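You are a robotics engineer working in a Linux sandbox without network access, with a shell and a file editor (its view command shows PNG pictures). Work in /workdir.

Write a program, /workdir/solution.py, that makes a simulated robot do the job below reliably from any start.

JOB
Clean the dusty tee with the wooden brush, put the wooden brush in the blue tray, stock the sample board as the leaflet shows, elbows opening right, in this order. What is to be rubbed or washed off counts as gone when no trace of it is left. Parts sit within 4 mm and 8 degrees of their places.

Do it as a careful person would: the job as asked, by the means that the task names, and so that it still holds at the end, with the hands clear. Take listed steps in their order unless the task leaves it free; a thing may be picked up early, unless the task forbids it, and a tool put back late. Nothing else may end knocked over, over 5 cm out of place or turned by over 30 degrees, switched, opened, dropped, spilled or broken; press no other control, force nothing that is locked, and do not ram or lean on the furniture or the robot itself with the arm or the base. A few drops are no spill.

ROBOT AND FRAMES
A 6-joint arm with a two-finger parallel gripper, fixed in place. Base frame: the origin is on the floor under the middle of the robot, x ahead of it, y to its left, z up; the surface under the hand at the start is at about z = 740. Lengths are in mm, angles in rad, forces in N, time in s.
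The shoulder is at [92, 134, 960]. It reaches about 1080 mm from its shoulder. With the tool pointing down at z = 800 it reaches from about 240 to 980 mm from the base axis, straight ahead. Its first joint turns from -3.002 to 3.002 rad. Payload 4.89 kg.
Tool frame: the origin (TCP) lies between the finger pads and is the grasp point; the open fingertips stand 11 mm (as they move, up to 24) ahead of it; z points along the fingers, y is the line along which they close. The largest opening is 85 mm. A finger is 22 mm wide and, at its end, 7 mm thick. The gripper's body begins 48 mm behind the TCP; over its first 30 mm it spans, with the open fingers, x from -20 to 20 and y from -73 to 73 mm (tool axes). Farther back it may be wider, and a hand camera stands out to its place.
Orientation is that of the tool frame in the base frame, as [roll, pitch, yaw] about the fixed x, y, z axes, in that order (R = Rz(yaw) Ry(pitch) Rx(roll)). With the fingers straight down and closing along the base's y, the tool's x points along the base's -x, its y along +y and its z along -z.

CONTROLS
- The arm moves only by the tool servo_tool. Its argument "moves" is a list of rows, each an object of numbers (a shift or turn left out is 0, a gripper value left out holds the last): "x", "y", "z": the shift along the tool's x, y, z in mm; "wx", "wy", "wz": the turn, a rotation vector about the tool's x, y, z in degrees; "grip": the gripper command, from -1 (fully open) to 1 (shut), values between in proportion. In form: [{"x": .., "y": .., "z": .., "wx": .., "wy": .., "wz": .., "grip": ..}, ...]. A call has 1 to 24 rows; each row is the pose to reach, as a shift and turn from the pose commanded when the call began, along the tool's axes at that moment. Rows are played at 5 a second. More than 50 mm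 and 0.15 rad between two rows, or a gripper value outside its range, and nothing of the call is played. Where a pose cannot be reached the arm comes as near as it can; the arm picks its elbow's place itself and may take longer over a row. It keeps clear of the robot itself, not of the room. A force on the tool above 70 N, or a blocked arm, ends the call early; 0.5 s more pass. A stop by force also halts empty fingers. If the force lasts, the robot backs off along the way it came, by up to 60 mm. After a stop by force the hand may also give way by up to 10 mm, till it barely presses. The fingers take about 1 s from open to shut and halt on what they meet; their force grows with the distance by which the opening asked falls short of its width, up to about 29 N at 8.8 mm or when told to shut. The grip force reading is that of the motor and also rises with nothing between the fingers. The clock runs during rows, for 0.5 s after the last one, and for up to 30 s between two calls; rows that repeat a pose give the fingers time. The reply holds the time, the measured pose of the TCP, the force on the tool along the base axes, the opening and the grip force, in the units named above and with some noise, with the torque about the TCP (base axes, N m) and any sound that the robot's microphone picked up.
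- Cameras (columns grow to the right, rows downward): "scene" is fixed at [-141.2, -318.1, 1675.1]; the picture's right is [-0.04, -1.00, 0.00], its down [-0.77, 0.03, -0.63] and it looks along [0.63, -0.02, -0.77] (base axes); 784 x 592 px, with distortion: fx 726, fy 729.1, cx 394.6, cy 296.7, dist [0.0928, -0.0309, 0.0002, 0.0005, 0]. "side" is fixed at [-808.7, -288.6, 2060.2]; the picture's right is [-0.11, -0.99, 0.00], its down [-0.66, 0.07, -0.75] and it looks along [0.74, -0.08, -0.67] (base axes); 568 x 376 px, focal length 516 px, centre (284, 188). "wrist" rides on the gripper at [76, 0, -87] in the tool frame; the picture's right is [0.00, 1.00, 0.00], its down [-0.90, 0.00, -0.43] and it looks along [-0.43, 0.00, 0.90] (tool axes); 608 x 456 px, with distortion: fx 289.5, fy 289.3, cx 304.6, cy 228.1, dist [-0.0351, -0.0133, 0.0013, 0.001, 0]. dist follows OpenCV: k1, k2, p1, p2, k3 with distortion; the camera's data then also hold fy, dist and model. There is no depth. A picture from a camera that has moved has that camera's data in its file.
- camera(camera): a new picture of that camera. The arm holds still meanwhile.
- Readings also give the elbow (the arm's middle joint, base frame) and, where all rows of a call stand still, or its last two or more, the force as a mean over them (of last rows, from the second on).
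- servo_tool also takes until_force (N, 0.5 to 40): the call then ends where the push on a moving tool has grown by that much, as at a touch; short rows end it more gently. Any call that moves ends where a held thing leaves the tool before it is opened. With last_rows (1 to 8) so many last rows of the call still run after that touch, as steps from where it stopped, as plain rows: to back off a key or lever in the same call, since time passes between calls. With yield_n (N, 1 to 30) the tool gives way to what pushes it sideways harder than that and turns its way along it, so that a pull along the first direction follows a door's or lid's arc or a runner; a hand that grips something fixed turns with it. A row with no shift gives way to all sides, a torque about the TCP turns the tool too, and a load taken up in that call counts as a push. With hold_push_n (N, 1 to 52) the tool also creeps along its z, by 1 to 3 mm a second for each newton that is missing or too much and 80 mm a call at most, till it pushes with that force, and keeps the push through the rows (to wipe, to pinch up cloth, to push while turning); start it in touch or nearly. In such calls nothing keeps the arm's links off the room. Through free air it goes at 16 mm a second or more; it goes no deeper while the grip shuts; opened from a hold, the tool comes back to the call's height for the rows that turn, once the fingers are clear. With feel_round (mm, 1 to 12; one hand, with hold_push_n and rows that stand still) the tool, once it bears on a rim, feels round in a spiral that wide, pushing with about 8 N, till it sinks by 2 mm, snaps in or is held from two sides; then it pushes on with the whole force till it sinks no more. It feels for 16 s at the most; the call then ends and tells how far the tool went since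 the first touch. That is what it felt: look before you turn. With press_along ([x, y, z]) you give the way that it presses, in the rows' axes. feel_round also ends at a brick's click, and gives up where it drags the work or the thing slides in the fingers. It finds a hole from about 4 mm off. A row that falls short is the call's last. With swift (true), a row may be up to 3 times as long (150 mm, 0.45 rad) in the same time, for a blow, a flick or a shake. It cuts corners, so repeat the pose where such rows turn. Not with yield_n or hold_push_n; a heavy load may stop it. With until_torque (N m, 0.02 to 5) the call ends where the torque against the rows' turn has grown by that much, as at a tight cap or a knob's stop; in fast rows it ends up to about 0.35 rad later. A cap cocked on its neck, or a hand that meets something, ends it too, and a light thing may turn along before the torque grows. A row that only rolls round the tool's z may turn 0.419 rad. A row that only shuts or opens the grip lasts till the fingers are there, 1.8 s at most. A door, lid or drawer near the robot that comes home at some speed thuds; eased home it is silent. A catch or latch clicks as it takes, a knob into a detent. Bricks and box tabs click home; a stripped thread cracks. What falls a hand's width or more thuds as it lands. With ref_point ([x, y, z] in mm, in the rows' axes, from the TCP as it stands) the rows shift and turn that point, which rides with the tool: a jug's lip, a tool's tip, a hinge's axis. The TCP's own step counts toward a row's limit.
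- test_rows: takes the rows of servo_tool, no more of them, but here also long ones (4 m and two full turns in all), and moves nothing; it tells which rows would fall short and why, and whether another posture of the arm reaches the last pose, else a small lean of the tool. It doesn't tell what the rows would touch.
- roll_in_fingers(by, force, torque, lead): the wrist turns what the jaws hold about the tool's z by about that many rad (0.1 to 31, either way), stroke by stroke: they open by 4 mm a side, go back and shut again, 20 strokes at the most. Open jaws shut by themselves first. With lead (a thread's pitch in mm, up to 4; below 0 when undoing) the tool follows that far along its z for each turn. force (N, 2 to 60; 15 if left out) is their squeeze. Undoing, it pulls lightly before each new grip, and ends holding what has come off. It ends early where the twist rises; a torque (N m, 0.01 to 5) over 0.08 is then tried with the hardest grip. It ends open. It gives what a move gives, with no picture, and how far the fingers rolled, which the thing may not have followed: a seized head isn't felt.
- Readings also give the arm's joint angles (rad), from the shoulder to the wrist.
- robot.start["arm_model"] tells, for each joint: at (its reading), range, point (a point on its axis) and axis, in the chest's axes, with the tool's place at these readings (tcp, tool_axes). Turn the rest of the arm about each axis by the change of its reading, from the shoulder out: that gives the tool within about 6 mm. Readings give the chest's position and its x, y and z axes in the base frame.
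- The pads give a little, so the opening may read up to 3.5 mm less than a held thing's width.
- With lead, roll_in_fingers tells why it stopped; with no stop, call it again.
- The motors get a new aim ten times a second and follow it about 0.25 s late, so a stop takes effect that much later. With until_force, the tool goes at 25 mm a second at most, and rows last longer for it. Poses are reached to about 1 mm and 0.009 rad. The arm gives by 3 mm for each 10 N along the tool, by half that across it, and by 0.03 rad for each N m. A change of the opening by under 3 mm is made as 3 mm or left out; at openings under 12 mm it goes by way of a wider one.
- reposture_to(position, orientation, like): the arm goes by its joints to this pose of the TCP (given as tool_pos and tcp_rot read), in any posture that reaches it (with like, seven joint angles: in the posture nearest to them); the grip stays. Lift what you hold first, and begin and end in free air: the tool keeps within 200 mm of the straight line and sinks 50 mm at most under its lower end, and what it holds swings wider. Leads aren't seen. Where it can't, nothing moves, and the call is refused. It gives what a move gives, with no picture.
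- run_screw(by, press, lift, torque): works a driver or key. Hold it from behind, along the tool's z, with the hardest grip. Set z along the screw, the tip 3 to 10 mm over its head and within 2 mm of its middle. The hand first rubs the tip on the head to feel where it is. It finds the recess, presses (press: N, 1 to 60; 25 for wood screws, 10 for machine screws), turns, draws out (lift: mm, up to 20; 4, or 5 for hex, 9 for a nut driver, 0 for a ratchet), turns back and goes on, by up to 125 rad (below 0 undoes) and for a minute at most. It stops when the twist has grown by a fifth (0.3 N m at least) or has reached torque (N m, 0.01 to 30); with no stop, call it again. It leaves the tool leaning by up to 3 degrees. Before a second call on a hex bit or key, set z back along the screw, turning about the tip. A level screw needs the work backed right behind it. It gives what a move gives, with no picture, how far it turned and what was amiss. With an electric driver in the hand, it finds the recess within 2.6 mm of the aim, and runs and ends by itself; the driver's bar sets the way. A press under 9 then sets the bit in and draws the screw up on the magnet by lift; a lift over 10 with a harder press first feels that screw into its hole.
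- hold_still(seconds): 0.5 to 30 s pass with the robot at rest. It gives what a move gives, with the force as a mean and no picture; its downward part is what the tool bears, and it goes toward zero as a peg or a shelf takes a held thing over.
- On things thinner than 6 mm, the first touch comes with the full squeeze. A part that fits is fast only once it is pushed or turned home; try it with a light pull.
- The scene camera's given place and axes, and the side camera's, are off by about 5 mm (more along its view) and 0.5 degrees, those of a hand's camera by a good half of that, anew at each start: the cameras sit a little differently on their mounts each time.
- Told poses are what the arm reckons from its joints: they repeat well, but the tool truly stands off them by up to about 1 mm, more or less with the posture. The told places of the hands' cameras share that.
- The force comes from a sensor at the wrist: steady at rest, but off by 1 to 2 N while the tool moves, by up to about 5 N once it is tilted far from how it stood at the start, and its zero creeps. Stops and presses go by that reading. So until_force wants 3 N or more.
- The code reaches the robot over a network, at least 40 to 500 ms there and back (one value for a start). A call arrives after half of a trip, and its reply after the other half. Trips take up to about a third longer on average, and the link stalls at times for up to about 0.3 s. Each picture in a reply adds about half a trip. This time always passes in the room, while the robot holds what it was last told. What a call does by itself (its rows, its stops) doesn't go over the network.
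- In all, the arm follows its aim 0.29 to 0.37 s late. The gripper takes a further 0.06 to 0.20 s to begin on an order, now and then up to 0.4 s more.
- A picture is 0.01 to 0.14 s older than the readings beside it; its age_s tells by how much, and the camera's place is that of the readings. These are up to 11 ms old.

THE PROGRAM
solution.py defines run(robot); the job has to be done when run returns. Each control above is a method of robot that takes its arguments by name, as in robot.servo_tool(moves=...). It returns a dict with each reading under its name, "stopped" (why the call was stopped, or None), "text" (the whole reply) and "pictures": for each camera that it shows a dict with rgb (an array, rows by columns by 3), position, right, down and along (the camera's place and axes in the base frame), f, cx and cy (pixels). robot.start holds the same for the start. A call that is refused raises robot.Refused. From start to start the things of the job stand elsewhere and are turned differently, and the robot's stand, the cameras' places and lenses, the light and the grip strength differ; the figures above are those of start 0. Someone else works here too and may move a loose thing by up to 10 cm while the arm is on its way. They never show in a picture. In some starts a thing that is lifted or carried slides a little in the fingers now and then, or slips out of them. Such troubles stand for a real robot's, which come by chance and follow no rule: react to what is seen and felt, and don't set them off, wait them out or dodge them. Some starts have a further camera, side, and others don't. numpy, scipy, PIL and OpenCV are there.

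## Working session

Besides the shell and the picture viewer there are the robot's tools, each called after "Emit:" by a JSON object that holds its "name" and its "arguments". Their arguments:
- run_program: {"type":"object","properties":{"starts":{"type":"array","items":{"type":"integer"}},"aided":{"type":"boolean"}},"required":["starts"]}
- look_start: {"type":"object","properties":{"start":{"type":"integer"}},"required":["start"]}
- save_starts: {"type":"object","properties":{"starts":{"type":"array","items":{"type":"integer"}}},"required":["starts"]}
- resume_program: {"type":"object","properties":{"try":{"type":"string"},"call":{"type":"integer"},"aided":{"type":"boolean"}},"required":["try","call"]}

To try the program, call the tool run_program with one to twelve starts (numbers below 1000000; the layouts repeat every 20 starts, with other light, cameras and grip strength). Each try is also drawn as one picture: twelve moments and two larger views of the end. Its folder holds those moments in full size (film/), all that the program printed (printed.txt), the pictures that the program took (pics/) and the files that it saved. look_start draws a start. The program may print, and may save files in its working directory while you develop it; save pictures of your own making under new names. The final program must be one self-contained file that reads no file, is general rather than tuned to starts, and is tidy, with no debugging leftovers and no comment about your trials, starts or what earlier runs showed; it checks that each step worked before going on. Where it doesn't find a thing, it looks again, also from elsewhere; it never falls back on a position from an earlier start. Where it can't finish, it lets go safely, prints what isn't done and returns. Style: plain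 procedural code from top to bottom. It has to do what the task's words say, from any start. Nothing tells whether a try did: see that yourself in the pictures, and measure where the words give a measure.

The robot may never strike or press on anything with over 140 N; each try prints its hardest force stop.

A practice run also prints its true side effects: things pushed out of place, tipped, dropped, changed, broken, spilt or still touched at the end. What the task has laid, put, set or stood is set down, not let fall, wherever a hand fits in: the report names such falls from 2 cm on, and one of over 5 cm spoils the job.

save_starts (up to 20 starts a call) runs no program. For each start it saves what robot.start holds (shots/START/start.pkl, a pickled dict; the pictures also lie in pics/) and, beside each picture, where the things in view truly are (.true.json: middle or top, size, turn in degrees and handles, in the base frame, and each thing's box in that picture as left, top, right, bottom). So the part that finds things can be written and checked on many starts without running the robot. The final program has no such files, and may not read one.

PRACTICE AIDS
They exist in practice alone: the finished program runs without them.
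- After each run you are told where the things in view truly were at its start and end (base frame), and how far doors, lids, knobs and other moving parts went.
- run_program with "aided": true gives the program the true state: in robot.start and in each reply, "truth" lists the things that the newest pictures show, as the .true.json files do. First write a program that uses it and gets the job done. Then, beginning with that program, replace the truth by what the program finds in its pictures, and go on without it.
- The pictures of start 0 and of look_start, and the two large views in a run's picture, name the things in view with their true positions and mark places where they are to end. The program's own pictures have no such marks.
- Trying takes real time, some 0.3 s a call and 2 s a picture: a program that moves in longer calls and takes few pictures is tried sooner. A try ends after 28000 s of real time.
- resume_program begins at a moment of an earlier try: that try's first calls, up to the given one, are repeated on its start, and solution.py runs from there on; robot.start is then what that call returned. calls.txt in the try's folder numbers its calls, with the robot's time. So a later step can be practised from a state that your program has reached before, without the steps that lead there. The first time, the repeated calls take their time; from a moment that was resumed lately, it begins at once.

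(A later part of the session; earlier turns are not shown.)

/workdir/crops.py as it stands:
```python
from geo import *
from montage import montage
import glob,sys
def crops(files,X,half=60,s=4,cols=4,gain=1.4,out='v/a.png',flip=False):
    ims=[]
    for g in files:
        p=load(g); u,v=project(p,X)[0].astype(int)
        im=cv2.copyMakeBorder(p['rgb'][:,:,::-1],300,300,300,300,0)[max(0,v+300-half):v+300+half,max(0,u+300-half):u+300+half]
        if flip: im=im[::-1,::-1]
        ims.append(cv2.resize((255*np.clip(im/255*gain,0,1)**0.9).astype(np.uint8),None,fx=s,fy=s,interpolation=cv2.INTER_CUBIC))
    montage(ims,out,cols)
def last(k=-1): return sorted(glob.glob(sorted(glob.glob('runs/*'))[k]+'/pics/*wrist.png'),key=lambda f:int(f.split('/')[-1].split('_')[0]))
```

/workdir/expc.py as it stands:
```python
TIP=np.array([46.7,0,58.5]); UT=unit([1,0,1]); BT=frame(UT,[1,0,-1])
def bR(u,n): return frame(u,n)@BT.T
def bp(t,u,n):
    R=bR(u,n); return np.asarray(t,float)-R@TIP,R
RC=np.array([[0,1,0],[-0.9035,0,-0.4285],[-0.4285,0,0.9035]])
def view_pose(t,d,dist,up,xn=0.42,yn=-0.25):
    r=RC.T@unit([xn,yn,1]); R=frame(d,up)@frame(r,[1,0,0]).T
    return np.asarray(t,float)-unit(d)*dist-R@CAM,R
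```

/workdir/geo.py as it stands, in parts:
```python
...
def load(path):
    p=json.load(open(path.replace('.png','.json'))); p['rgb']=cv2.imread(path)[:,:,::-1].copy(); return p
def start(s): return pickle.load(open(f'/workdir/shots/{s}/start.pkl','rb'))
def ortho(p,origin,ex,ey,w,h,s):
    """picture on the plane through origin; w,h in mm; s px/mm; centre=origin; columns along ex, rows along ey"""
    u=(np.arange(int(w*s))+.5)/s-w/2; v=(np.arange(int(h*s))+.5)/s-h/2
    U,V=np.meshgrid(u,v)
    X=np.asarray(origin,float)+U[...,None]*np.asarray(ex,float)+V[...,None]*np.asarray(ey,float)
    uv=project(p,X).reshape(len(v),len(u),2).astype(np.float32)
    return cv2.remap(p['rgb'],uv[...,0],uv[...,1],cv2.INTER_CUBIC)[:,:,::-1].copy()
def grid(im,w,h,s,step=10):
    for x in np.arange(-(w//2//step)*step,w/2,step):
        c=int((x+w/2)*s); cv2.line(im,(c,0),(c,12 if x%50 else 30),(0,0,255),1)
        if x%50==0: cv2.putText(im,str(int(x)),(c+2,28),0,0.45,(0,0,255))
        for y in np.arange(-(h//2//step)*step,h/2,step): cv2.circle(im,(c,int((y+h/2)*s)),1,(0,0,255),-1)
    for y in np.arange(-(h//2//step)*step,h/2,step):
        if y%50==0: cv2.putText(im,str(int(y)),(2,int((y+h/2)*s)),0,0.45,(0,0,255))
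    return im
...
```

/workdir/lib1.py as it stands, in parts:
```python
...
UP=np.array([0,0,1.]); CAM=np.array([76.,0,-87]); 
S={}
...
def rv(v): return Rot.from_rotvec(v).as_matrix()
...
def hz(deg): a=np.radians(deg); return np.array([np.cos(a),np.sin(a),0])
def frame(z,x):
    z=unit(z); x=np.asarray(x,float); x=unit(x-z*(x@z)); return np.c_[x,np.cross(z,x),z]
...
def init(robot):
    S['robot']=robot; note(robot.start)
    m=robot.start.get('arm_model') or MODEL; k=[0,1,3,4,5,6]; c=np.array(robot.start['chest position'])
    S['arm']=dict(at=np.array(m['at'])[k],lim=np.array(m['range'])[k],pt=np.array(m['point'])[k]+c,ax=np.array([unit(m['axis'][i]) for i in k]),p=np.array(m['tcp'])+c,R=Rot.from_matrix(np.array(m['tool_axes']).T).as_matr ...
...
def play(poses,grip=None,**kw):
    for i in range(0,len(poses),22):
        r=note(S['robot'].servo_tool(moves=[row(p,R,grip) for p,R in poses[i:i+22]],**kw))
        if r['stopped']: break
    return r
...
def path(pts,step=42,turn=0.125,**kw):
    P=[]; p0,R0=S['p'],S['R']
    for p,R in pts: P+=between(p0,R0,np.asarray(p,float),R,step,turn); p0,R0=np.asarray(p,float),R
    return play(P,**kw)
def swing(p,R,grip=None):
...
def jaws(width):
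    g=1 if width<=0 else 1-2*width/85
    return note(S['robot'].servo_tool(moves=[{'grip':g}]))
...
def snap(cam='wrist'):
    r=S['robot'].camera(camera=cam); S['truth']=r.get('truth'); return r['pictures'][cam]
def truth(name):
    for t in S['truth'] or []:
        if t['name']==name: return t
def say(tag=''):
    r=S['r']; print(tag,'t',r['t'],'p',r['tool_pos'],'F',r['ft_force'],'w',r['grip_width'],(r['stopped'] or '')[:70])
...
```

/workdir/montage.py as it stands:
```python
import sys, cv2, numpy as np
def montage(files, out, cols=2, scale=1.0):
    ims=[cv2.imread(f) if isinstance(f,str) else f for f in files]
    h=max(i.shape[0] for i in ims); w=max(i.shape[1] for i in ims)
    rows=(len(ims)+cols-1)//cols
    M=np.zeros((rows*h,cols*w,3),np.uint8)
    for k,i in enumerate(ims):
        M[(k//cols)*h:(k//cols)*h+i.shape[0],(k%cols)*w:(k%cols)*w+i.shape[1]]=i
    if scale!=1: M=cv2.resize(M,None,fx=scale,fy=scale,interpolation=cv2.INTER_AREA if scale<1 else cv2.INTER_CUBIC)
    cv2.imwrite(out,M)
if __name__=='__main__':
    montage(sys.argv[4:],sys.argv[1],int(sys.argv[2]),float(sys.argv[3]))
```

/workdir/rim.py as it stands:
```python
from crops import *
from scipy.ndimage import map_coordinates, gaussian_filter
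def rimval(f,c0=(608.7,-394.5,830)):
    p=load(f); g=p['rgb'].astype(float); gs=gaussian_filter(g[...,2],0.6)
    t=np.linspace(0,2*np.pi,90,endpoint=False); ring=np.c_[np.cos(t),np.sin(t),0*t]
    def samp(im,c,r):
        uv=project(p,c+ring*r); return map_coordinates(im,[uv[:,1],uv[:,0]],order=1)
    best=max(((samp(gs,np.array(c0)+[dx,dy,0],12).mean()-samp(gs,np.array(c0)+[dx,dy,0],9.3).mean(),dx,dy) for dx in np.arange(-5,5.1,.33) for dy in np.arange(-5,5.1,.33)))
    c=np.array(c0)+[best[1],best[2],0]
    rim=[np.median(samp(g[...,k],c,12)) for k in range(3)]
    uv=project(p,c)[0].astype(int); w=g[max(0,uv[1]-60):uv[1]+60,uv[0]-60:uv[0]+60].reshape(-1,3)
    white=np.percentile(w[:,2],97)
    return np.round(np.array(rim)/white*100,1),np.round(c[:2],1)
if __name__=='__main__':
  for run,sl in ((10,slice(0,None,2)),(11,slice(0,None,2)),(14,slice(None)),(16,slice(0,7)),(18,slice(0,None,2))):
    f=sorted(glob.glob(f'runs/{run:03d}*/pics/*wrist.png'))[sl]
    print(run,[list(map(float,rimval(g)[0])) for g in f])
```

```bash
cd /workdir
cat > exp1.py <<'E'
def run(robot):
    init(robot)
    a=hz(-44); b=hz(46); top=np.array([608.7,-394.5,830]); h=-a
    def probe(o,u=-UP,n=h,tipo=0):
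        R=bR(u,n); t=top+o-R[:,1]*tipo
        path([bp(t+UP*8,u,n)])
        r=path([bp(t-UP*32,u,n)],step=4,until_force=3)
        d=t[2]-(S['p']+S['R']@TIP)[2]; F=S['F'][2]
        path([bp(t+UP*8,u,n)],step=20)
        return round(float(d),1)
    path([bp(top+UP*30,-UP,h)])
    print('width',[(s,probe(b*s)) for s in range(-27,28,3)])
    print('thick',[(s,probe(a*s)) for s in range(-12,13,3)])
    for ang in (20,35):
        u=rv(b*np.radians(ang))@-UP; n=rv(b*np.radians(ang))@h
        if u@a>0: u=rv(-b*np.radians(ang))@-UP; n=rv(-b*np.radians(ang))@h
        path([bp(top+UP*30,u,n)])
        print('tilt',ang,[(s,probe(a*s,u,n)) for s in range(-12,13,4)])
    snap(); t=truth('wooden brush'); print(truth('dusty tee'),np.round(S['R'].T@(t['centre']-S['p'])),t['tilt'])
E
cat lib1.py expc.py exp1.py > solution.py
```

```text
(no output)
```

Emit:
{"name": "resume_program", "arguments": {"try": "017_start0", "call": 46, "aided": true}}

```text
start 0: the program ran to its end; ended at 248 s after 130 calls; force stops 0; side effects: sample brush is still touched; picture: runs/019_start0/film.png
truly, at the start (base frame, mm): wooden brush middle [316.0, -511.0, 763.0], turned 75.0 degrees; dusty tee middle [406.0, -375.0, 753.0], turned -44.0 degrees; sample tray top [320.0, -615.0, 744.0], turned -135.0 degrees; large sample tee middle [742.0, -177.0, 756.0], turned 33.0 degrees; large sample elbow middle [506.0, -296.0, 756.0], turned -30.0 degrees; small sample coupler middle [558.0, -220.0, 753.0], turned -12.0 degrees; small sample elbow middle [648.0, -142.0, 753.0], turned -45.0 degrees
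truly, at the end (base frame, mm): wooden brush middle [659.0, -442.0, 918.0], turned 135.0 degrees; dusty tee middle [619.0, -388.0, 791.0], turned 51.0 degrees; sample tray top [320.0, -615.0, 744.0], turned -135.0 degrees; large sample tee middle [742.0, -177.0, 756.0], turned 33.0 degrees; large sample elbow middle [506.0, -296.0, 756.0], turned -30.0 degrees; small sample coupler middle [558.0, -220.0, 753.0], turned -12.0 degrees; small sample elbow middle [648.0, -142.0, 753.0], turned -45.0 degrees; sample board leaflet middle [896.0, -541.0, 873.0], turned -136.0 degrees; brush rest middle [395.0, -525.0, 750.0], turned -35.0 degrees; blue tray middle [320.0, -615.0, 750.0], turned -135.0 degrees
width [(-27, 31.3), (-24, 0.4), (-21, 31.8), (-18, 31.2), (-15, -0.7), (-12, 5.1), (-9, 5.3), (-6, 0.3), (-3, 0.4), (0, 1.3), (3, 3.7), (6, 3.7), (9, -0.4), (12, -0.8), (15, 25.3), (18, 0.4), (21, 0.2), (24, 26.1), (27, 26.3)]
thick [(-12, -0.8), (-9, -0.3), (-6, 0.5), (-3, 0.5), (0, 1.4), (3, 1.5), (6, 0.7), (9, 0.4), (12, -0.5)]
tilt 20 [(-12, 26.9), (-8, 31.4), (-4, 28.5), (0, 25.1), (4, 0.8), (8, -0.4), (12, -0.9)]
tilt 35 [(-12, 4.1), (-8, 7.6), (-4, 16.1), (0, 16.5), (4, 18.0), (8, 18.2), (12, 0.0)]
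{'name': 'dusty tee', 'centre': [619.0, -388.0, 791.0], 'size': [78.0, 53.0, 27.0], 'yaw': 51.0, 'tilt': 90, 'foot_top_z': [752.0, 830.0]} [-25.   0. -10.] 53
```

```bash
cd /workdir
cat > exp1.py <<'E'
def run(robot):
    init(robot)
    a=hz(-44); b=hz(46); top=np.array([608.7,-394.5,830]); h=-a
    def lean(ang):
        s=np.radians(ang); return -UP*np.cos(s)+h*np.sin(s),h*np.cos(s)+UP*np.sin(s)
    def insp():
        p,R=view_pose(top,-UP-0.3*b,135,-a,xn=-0.45)
        path([(S['p']+UP*50,S['R']),(p+UP*40,R),(p,R)]); snap(); t=truth('wooden brush'); print(truth('dusty tee')['yaw'],np.round(S['R'].T@(t['centre']-S['p'])),t['tilt'])
        path([(p+UP*40,R),bp(top+UP*30,*lean(20))])
    insp()
    for n in (3,3,3,3,4,8):
        path([bp(top+UP*5+h*1,*lean(20))])
        path([bp(top-UP*18+h*1,*lean(20))],step=4,until_force=5); say()
        snap()
        path([bp(top-UP*18+h*1,*lean(10))])
        P=[]
        for i in range(n):
            P+=[bp(top-UP*6+h*7,*lean(10))]*2+[bp(top-UP*21+h*7,*lean(10))]*2
        play(P); say()
        path([bp(top+UP*10,*lean(10))],step=12)
        insp()
E
cat lib1.py expc.py exp1.py > solution.py
```

```text
(no output)
```

Emit:
{"name": "resume_program", "arguments": {"try": "017_start0", "call": 46, "aided": true}}

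```text
start 0: the program ran to its end; ended at 164 s after 58 calls; force stops 0; side effects: sample brush is still touched; picture: runs/020_start0/film.png
truly, at the start (base frame, mm): wooden brush middle [316.0, -511.0, 763.0], turned 75.0 degrees; dusty tee middle [406.0, -375.0, 753.0], turned -44.0 degrees; sample tray top [320.0, -615.0, 744.0], turned -135.0 degrees; large sample tee middle [742.0, -177.0, 756.0], turned 33.0 degrees; large sample elbow middle [506.0, -296.0, 756.0], turned -30.0 degrees; small sample coupler middle [558.0, -220.0, 753.0], turned -12.0 degrees; small sample elbow middle [648.0, -142.0, 753.0], turned -45.0 degrees
truly, at the end (base frame, mm): wooden brush middle [635.0, -420.0, 951.0], turned 136.0 degrees; dusty tee middle [618.0, -388.0, 791.0], turned 44.0 degrees; sample tray top [320.0, -615.0, 744.0], turned -135.0 degrees; large sample tee middle [742.0, -177.0, 756.0], turned 33.0 degrees; large sample elbow middle [506.0, -296.0, 756.0], turned -30.0 degrees; small sample coupler middle [558.0, -220.0, 753.0], turned -12.0 degrees; small sample elbow middle [648.0, -142.0, 753.0], turned -45.0 degrees; brush rest middle [395.0, -525.0, 750.0], turned -35.0 degrees; sample board leaflet middle [896.0, -541.0, 873.0], turned -136.0 degrees; blue tray middle [320.0, -615.0, 750.0], turned -135.0 degrees
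46.0 [-23.   0. -10.] 34
 t 72.7 p [620.4, -405.8, 902.3] F [1.1, -0.4, -0.5] w 40.1 stopped in row 4: the force on the tool changed by as much as was aske
 t 77.5 p [607.2, -393.1, 883.2] F [1.7, -0.3, -0.9] w 40.1 
46.0 [-24.  -0.  -9.] 34
 t 87.2 p [620.9, -405.3, 884.0] F [1.2, -0.2, -0.6] w 40.1 
 t 92.0 p [607.2, -392.3, 883.3] F [0.9, -0.7, -0.4] w 40.1 
42.0 [-24.   0.  -9.] 34
 t 101.7 p [619.9, -405.8, 884.5] F [1.2, -0.1, -0.4] w 40.1 
 t 106.5 p [607.3, -392.6, 883.0] F [1.5, -0.8, -0.7] w 40.1 
46.0 [-24.   0.  -9.] 35
 t 116.5 p [621.3, -405.4, 884.3] F [1.2, -0.3, -0.5] w 40.1 
 t 121.6 p [606.7, -393.5, 883.9] F [1.3, -0.4, -0.4] w 40.1 
43.0 [-24.   0.  -9.] 34
 t 131.5 p [621.1, -405.8, 884.6] F [1.4, -0.5, -0.6] w 40.1 
 t 137.2 p [606.9, -392.4, 883.6] F [1.5, -0.6, -0.7] w 40.1 
43.0 [-25.  -0.  -8.] 34
 t 147.1 p [620.7, -405.9, 884.1] F [0.9, -0.3, 0.0] w 40.1 
 t 156.9 p [606.8, -392.8, 883.9] F [0.7, -0.3, -0.5] w 40.1 
44.0 [-24.  -0.  -9.] 35
```

```bash
cd /workdir; python3 -c "
from rim import *
f=last(); crops(f[0::2]+f[1::2],[611,-392,826],half=62,s=2,cols=7,out='v/b.png'); print([list(map(float,rimval(g)[0])) for g in f[0::2]])"
```

```text
[[54.5, 57.1, 58.8], [55.4, 59.1, 60.6], [53.2, 57.7, 59.3], [42.9, 45.8, 49.7], [42.4, 46.2, 49.1], [42.3, 45.2, 48.6], [42.4, 45.7, 49.6]]
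```

View /workdir/v/b.png

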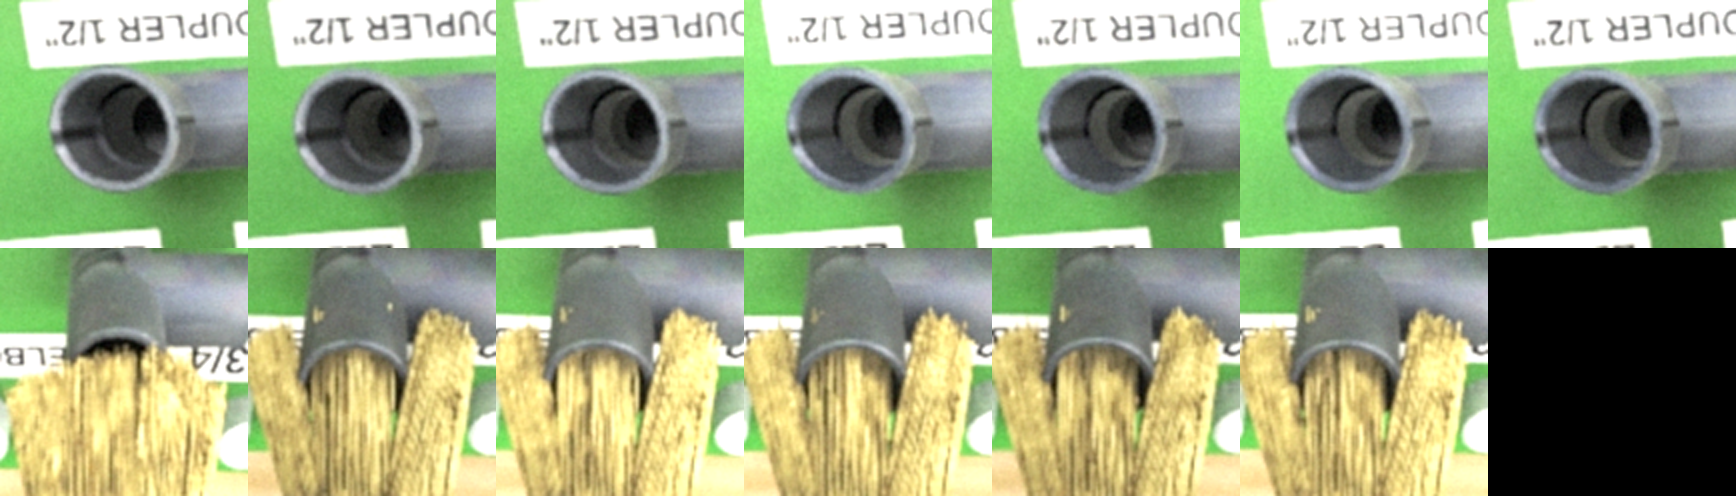

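```bash
cd /workdir
cat > exp1.py <<'E'
def run(robot):
    init(robot)
    c=robot.start['pictures']['scene']; al=np.array(c['along']); rt=np.array(c['right']); dn=np.array(c['down'])
    P=np.array(c['position'])+al*760+dn*60
    print(P)
    R=frame(dn,rt); swing(P,R); say(); snap('scene'); print(S['p'].tolist(),S['R'].tolist()); 
    R=frame(dn,-al); swing(P,R); say(); snap('scene'); print(S['p'].tolist(),S['R'].tolist())
    jaws(40); snap('scene'); print(S['p'].tolist(),S['R'].tolist())
    for w in (85,60,40,27,0):
        jaws(w); snap(); print(S['w'])
E
cat lib1.py expc.py exp1.py > solution.py
```

```text
(no output)
```

Emit:
{"name": "run_program", "arguments": {"starts": [4]}}

```text
start 4: the program ran to its end; ended at 21 s after 16 calls; force stops 0; side effects: none; picture: runs/021_start4/film.png
truly, at the start (base frame, mm): wooden brush middle [494.0, -599.0, 753.0], turned 80.0 degrees; dusty tee middle [387.0, -378.0, 753.0], turned 177.0 degrees; sample tray top [338.0, -694.0, 744.0], turned -131.0 degrees; large sample tee middle [902.0, -280.0, 756.0], turned 176.0 degrees; large sample elbow middle [472.0, -295.0, 756.0], turned 169.0 degrees; small sample coupler middle [591.0, -252.0, 753.0], turned -10.0 degrees; small sample elbow middle [736.0, -109.0, 753.0], turned 116.0 degrees; brush rest middle [386.0, -559.0, 750.0], turned -28.0 degrees
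truly, at the end (base frame, mm): wooden brush middle [494.0, -599.0, 753.0], turned 80.0 degrees; dusty tee middle [387.0, -378.0, 753.0], turned 177.0 degrees; sample tray top [338.0, -694.0, 744.0], turned -131.0 degrees; large sample tee middle [902.0, -280.0, 756.0], turned 176.0 degrees; large sample elbow middle [472.0, -295.0, 756.0], turned 169.0 degrees; small sample coupler middle [591.0, -252.0, 753.0], turned -10.0 degrees; small sample elbow middle [736.0, -109.0, 753.0], turned 116.0 degrees; brush rest middle [386.0, -559.0, 750.0], turned -28.0 degrees; blue tray middle [338.0, -694.0, 750.0], turned -131.0 degrees
[ 223.274 -446.098  982.484]
 t 3.6 p [223.1, -446.0, 982.5] F [1.6, 0.2, 0.6] w 85.3 
[223.1, -446.0, 982.5] [[-0.0841040359636061, -0.8272064334291385, -0.5555682024990963], [-0.996454971958074, 0.06869957709324254, 0.048557769380850324], [-0.001999998666667002, 0.557682602024354, -0.830051875128705]]
 t 7.7 p [223.1, -446.2, 982.9] F [1.6, 0.3, 0.4] w 85.3 
[223.1, -446.2, 982.9] [[-0.8267884550349788, 0.08349019450544984, -0.5562825163910105], [0.07094034122739792, 0.9965041391979556, 0.044124466545009136], [0.5580217904413886, -0.002981272007623152, -0.8298209405707976]]
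[223.0, -446.2, 982.8] [[-0.8269286820464878, 0.08260959614498117, -0.5562055460291834], [0.06928662353907739, 0.9965811095597827, 0.04500506490547848], [0.5580217904413886, -0.0013216252703670411, -0.8298252434695101]]
85.3
60.5
40.5
27.3
0.0
```

```bash
cd /workdir && ls && cat geo.py && cat lib1.py && cat expc.py && ls runs/021_start4/pics
```

```text
crops.py
exp1.py
expc.py
geo.py
lib0.py
lib1.py
montage.py
pics
rim.py
runs
shots
solution.py
start0
teeview.py
v
import numpy as np, cv2, json, pickle
from scipy.spatial.transform import Rotation as Rot
def cam_mats(p):
    K=np.array([[p['f'],0,p['cx']],[0,p.get('fy',p['f']),p['cy']],[0,0,1.]])
    D=np.array(p.get('dist',np.zeros(5)),float)
    R=np.array([p['right'],p['down'],p['along']],float)
    return K,D,R,np.array(p['position'],float)
def project(p,X):
    K,D,R,C=cam_mats(p); X=np.asarray(X,float).reshape(-1,3)
    Y=(X-C)@R.T
    x=Y[:,0]/Y[:,2]; y=Y[:,1]/Y[:,2]; r2=x*x+y*y
    g=1+D[0]*r2+D[1]*r2*r2+D[4]*r2**3
    xd=x*g+2*D[2]*x*y+D[3]*(r2+2*x*x); yd=y*g+D[2]*(r2+2*y*y)+2*D[3]*x*y
    return np.c_[K[0,0]*xd+K[0,2],K[1,1]*yd+K[1,2]]
def rays(p,uv):
    K,D,R,C=cam_mats(p)
    n=cv2.undistortPoints(np.asarray(uv,float).reshape(-1,1,2),K,D).reshape(-1,2)
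    d=np.c_[n,np.ones(len(n))]@R
    return d/np.linalg.norm(d,axis=1)[:,None]
def on_plane(p,uv,z):
    d=rays(p,uv); C=np.array(p['position'],float)
    return C+d*((z-C[2])/d[:,2])[:,None]
def load(path):
    p=json.load(open(path.replace('.png','.json'))); p['rgb']=cv2.imread(path)[:,:,::-1].copy(); return p
def start(s): return pickle.load(open(f'/workdir/shots/{s}/start.pkl','rb'))
def ortho(p,origin,ex,ey,w,h,s):
    """picture on the plane through origin; w,h in mm; s px/mm; centre=origin; columns along ex, rows along ey"""
    u=(np.arange(int(w*s))+.5)/s-w/2; v=(np.arange(int(h*s))+.5)/s-h/2
    U,V=np.meshgrid(u,v)
    X=np.asarray(origin,float)+U[...,None]*np.asarray(ex,float)+V[...,None]*np.asarray(ey,float)
    uv=project(p,X).reshape(len(v),len(u),2).astype(np.float32)
    return cv2.remap(p['rgb'],uv[...,0],uv[...,1],cv2.INTER_CUBIC)[:,:,::-1].copy()
def grid(im,w,h,s,step=10):
    for x in np.arange(-(w//2//step)*step,w/2,step):
        c=int((x+w/2)*s); cv2.line(im,(c,0),(c,12 if x%50 else 30),(0,0,255),1)
        if x%50==0: cv2.putText(im,str(int(x)),(c+2,28),0,0.45,(0,0,255))
        for y in np.arange(-(h//2//step)*step,h/2,step): cv2.circle(im,(c,int((y+h/2)*s)),1,(0,0,255),-1)
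    for y in np.arange(-(h//2//step)*step,h/2,step):
        if y%50==0: cv2.putText(im,str(int(y)),(2,int((y+h/2)*s)),0,0.45,(0,0,255))
    return im
def tri(ps,uvs):
    A=np.zeros((3,3));b=np.zeros(3)
    for p,uv in zip(ps,uvs):
        d=rays(p,[uv])[0]; M=np.eye(3)-np.outer(d,d); A+=M; b+=M@np.array(p['position'])
    return np.linalg.solve(A,b)
import numpy as np, cv2, time
from scipy.spatial.transform import Rotation as Rot
UP=np.array([0,0,1.]); CAM=np.array([76.,0,-87]); 
S={}
def unit(v): v=np.asarray(v,float); return v/np.linalg.norm(v)
def rv(v): return Rot.from_rotvec(v).as_matrix()
def logm(R): return Rot.from_matrix(R).as_rotvec()
def hz(deg): a=np.radians(deg); return np.array([np.cos(a),np.sin(a),0])
def frame(z,x):
    z=unit(z); x=np.asarray(x,float); x=unit(x-z*(x@z)); return np.c_[x,np.cross(z,x),z]
def note(r):
    S['r']=r; S['p']=np.array(r['tool_pos'],float); S['R']=Rot.from_euler('xyz',r['tcp_rot']).as_matrix()
    S['q']=np.array(r['joint angles'],float)[[0,1,3,4,5,6]]; S['F']=np.array(r['ft_force'],float); S['w']=r['grip_width']
    return r
def init(robot):
    S['robot']=robot; note(robot.start)
    m=robot.start.get('arm_model') or MODEL; k=[0,1,3,4,5,6]; c=np.array(robot.start['chest position'])
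    S['arm']=dict(at=np.array(m['at'])[k],lim=np.array(m['range'])[k],pt=np.array(m['point'])[k]+c,ax=np.array([unit(m['axis'][i]) for i in k]),p=np.array(m['tcp'])+c,R=Rot.from_matrix(np.array(m['tool_axes']).T).as_matrix())
MODEL={'at': [-0.23457, 0.14888, 0.0, 1.47323, 1.62141, 1.57149, -0.23544], 'range': [[-2.96706, 2.96706], [-1.65806, 1.95477], [0.0, 0.0], [0.03491, 2.86234], [-1.15192, 4.76475], [-2.96706, 2.96706], [-3.05433, 3.05433]], 'point': [[60.0, 0.0, 0.0], [92.1, 134.2, 0.0], [92.1, 134.2, 0.0], [122.9, -7.8, 420.3], [503.7, -98.8, 400.2], [533.2, 24.7, 400.2], [630.4, 1.4, 300.1]], 'axis': [[0.0, 0.0, 1.0], [0.2323, 0.9726, 0.0], [0.0, 0.0, 0.0], [0.2323, 0.9726, 0.0], [-0.2323, -0.9726, 0.0], [-0.9726, 0.2323, 0.0007], [-0.0008, -0.0005, -1.0]], 'tcp': [630.3, 1.4, 158.1], 'tool_axes': [[-1.0, -0.0009, 0.0008], [-0.0009, 1.0, -0.0005], [-0.0008, -0.0005, -1.0]]}
def fk(q):
    a=S['arm']; R=np.eye(3); t=np.zeros(3); pts=[]; axs=[]
    for i in range(6):
        pts.append(R@a['pt'][i]+t); axs.append(R@a['ax'][i])
        Q=cv2.Rodrigues(a['ax'][i]*(q[i]-a['at'][i]))[0]
        t=t+R@(a['pt'][i]-Q@a['pt'][i]); R=R@Q
    return R@a['p']+t,R@a['R'],np.array(pts),np.array(axs)
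def ik(p,R,q):
    q=np.array(q,float)
    for _ in range(60):
        p0,R0,pts,axs=fk(q)
        e=np.r_[(p-p0)/300,logm(R@R0.T)]
        if np.linalg.norm(e)<1e-4: return q
        J=np.r_[np.cross(axs,p0-pts).T/300,axs.T]
        d=np.linalg.solve(J.T@J+1e-4*np.eye(6),J.T@e)
        q+=d*min(1,0.4/np.abs(d).max())
    return None
def solve(p,R):
    q=np.array([np.arctan2(p[1],p[0]-60)-0.2,0.5,1.6,1.7,1.57,0]); p0,R0,_,_=fk(q)
    q[5]=np.arctan2(R0[:,1]@R[:,0],R0[:,0]@R[:,0])
    q=ik(p,R,q)
    if q is not None: q[5]=(q[5]+np.pi)%(2*np.pi)-np.pi
    return q
def row(p,R,grip=None):
    r=dict(zip(['x','y','z','wx','wy','wz'],[float(v) for v in np.r_[S['R'].T@(p-S['p']),np.degrees(logm(S['R'].T@R))]]))
    if grip is not None: r['grip']=float(grip)
    return r
def play(poses,grip=None,**kw):
    for i in range(0,len(poses),22):
        r=note(S['robot'].servo_tool(moves=[row(p,R,grip) for p,R in poses[i:i+22]],**kw))
        if r['stopped']: break
    return r
def between(p0,R0,p,R,step=42,turn=0.125):
    w=logm(R0.T@R); n=int(max(1,np.ceil(np.linalg.norm(p-p0)/step),np.ceil(np.linalg.norm(w)/turn)))
    return [(p0+(p-p0)*i/n,R0@rv(w*i/n)) for i in range(1,n+1)]
def line(p,R=None,step=42,turn=0.125,grip=None,**kw):
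    R=S['R'] if R is None else R
    return play(between(S['p'],S['R'],np.asarray(p,float),R,step,turn),grip,**kw)
def path(pts,step=42,turn=0.125,**kw):
    P=[]; p0,R0=S['p'],S['R']
    for p,R in pts: P+=between(p0,R0,np.asarray(p,float),R,step,turn); p0,R0=np.asarray(p,float),R
    return play(P,**kw)
def swing(p,R,grip=None):
    p=np.asarray(p,float); q=solve(p,R); q0=S['q']
    assert q is not None and np.all(q>S['arm']['lim'][:,0]) and np.all(q<S['arm']['lim'][:,1]),q
    n=int(max(1,np.linalg.norm(p-S['p'])/42))
    while True:
        P=[(S['p']+(p-S['p'])*i/n,fk(q0+(q-q0)*i/n)[1]) for i in range(1,n)]+[(p,R)]
        Q=[(S['p'],S['R'])]+P
        if all(np.linalg.norm(logm(a[1].T@b[1]))<0.125 and np.linalg.norm(a[0]-b[0])<43 for a,b in zip(Q,P)): break
        n+=1
    return play(P,grip)
def jaws(width):
    g=1 if width<=0 else 1-2*width/85
    return note(S['robot'].servo_tool(moves=[{'grip':g}]))
def look_pose(target,dirn,dist,up):
    R=frame(dirn,up)@rv([0,np.arctan2(0.4285,0.9035),0])
    return np.asarray(target,float)-unit(dirn)*dist-R@CAM,R
def snap(cam='wrist'):
    r=S['robot'].camera(camera=cam); S['truth']=r.get('truth'); return r['pictures'][cam]
def truth(name):
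    for t in S['truth'] or []:
        if t['name']==name: return t
def say(tag=''):
    r=S['r']; print(tag,'t',r['t'],'p',r['tool_pos'],'F',r['ft_force'],'w',r['grip_width'],(r['stopped'] or '')[:70])
def say2(tag=''):
    r=S['r']; print(tag,'t',r['t'],'p',r['tool_pos'],'F',r['ft_force'],'M',r['moment'],'w',r['grip_width'],r['finger_force'],'stop',r['stopped'],{k:v for k,v in r.items() if k not in ('t','tool_pos','tcp_rot','ft_force','moment','grip_width','finger_force','stopped','text','joint angles','elbow','chest position','chest axes','truth','pictures')})
TIP=np.array([46.7,0,58.5]); UT=unit([1,0,1]); BT=frame(UT,[1,0,-1])
def bR(u,n): return frame(u,n)@BT.T
def bp(t,u,n):
    R=bR(u,n); return np.asarray(t,float)-R@TIP,R
RC=np.array([[0,1,0],[-0.9035,0,-0.4285],[-0.4285,0,0.9035]])
def view_pose(t,d,dist,up,xn=0.42,yn=-0.25):
    r=RC.T@unit([xn,yn,1]); R=frame(d,up)@frame(r,[1,0,0]).T
    return np.asarray(t,float)-unit(d)*dist-R@CAM,R
000_scene.json
000_scene.png
000_side.json
000_side.png
000_wrist.json
000_wrist.png
002_scene.json
002_scene.png
004_scene.json
004_scene.png
006_scene.json
006_scene.png
008_wrist.json
008_wrist.png
010_wrist.json
010_wrist.png
013_wrist.json
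013_wrist.png
015_wrist.json
015_wrist.png
017_wrist.json
017_wrist.png
```

```bash
cd /workdir && cat > v/h.py <<'E'
import sys; sys.path.insert(0,'/workdir')
from geo import *
T=np.array([223.1,-446.1,982.7])
R1=np.array([[-0.0841,-0.8272,-0.5556],[-0.9965,0.0687,0.0486],[-0.002,0.5577,-0.8301]])
R2=np.array([[-0.8268,0.0835,-0.5563],[0.0709,0.9965,0.0441],[0.558,-0.003,-0.8298]])
ims=[]
for f,R,ax in (('002',R1,0),('004',R2,1),('006',R2,1)):
    p=load(f'runs/021_start4/pics/{f}_scene.png')
    im=ortho(p,T+R[:,2]*-100,R[:,ax],R[:,2],300,300,2)
    ims.append(grid(im,300,300,2))
cv2.imwrite('v/a.png',np.hstack(ims))
E
python v/h.py; python montage.py v/b.png 3 0.8 runs/021_start4/pics/0{08,10,13,15,17}_wrist.png runs/021_start4/pics/002_scene.png
```

```text
(no output)
```

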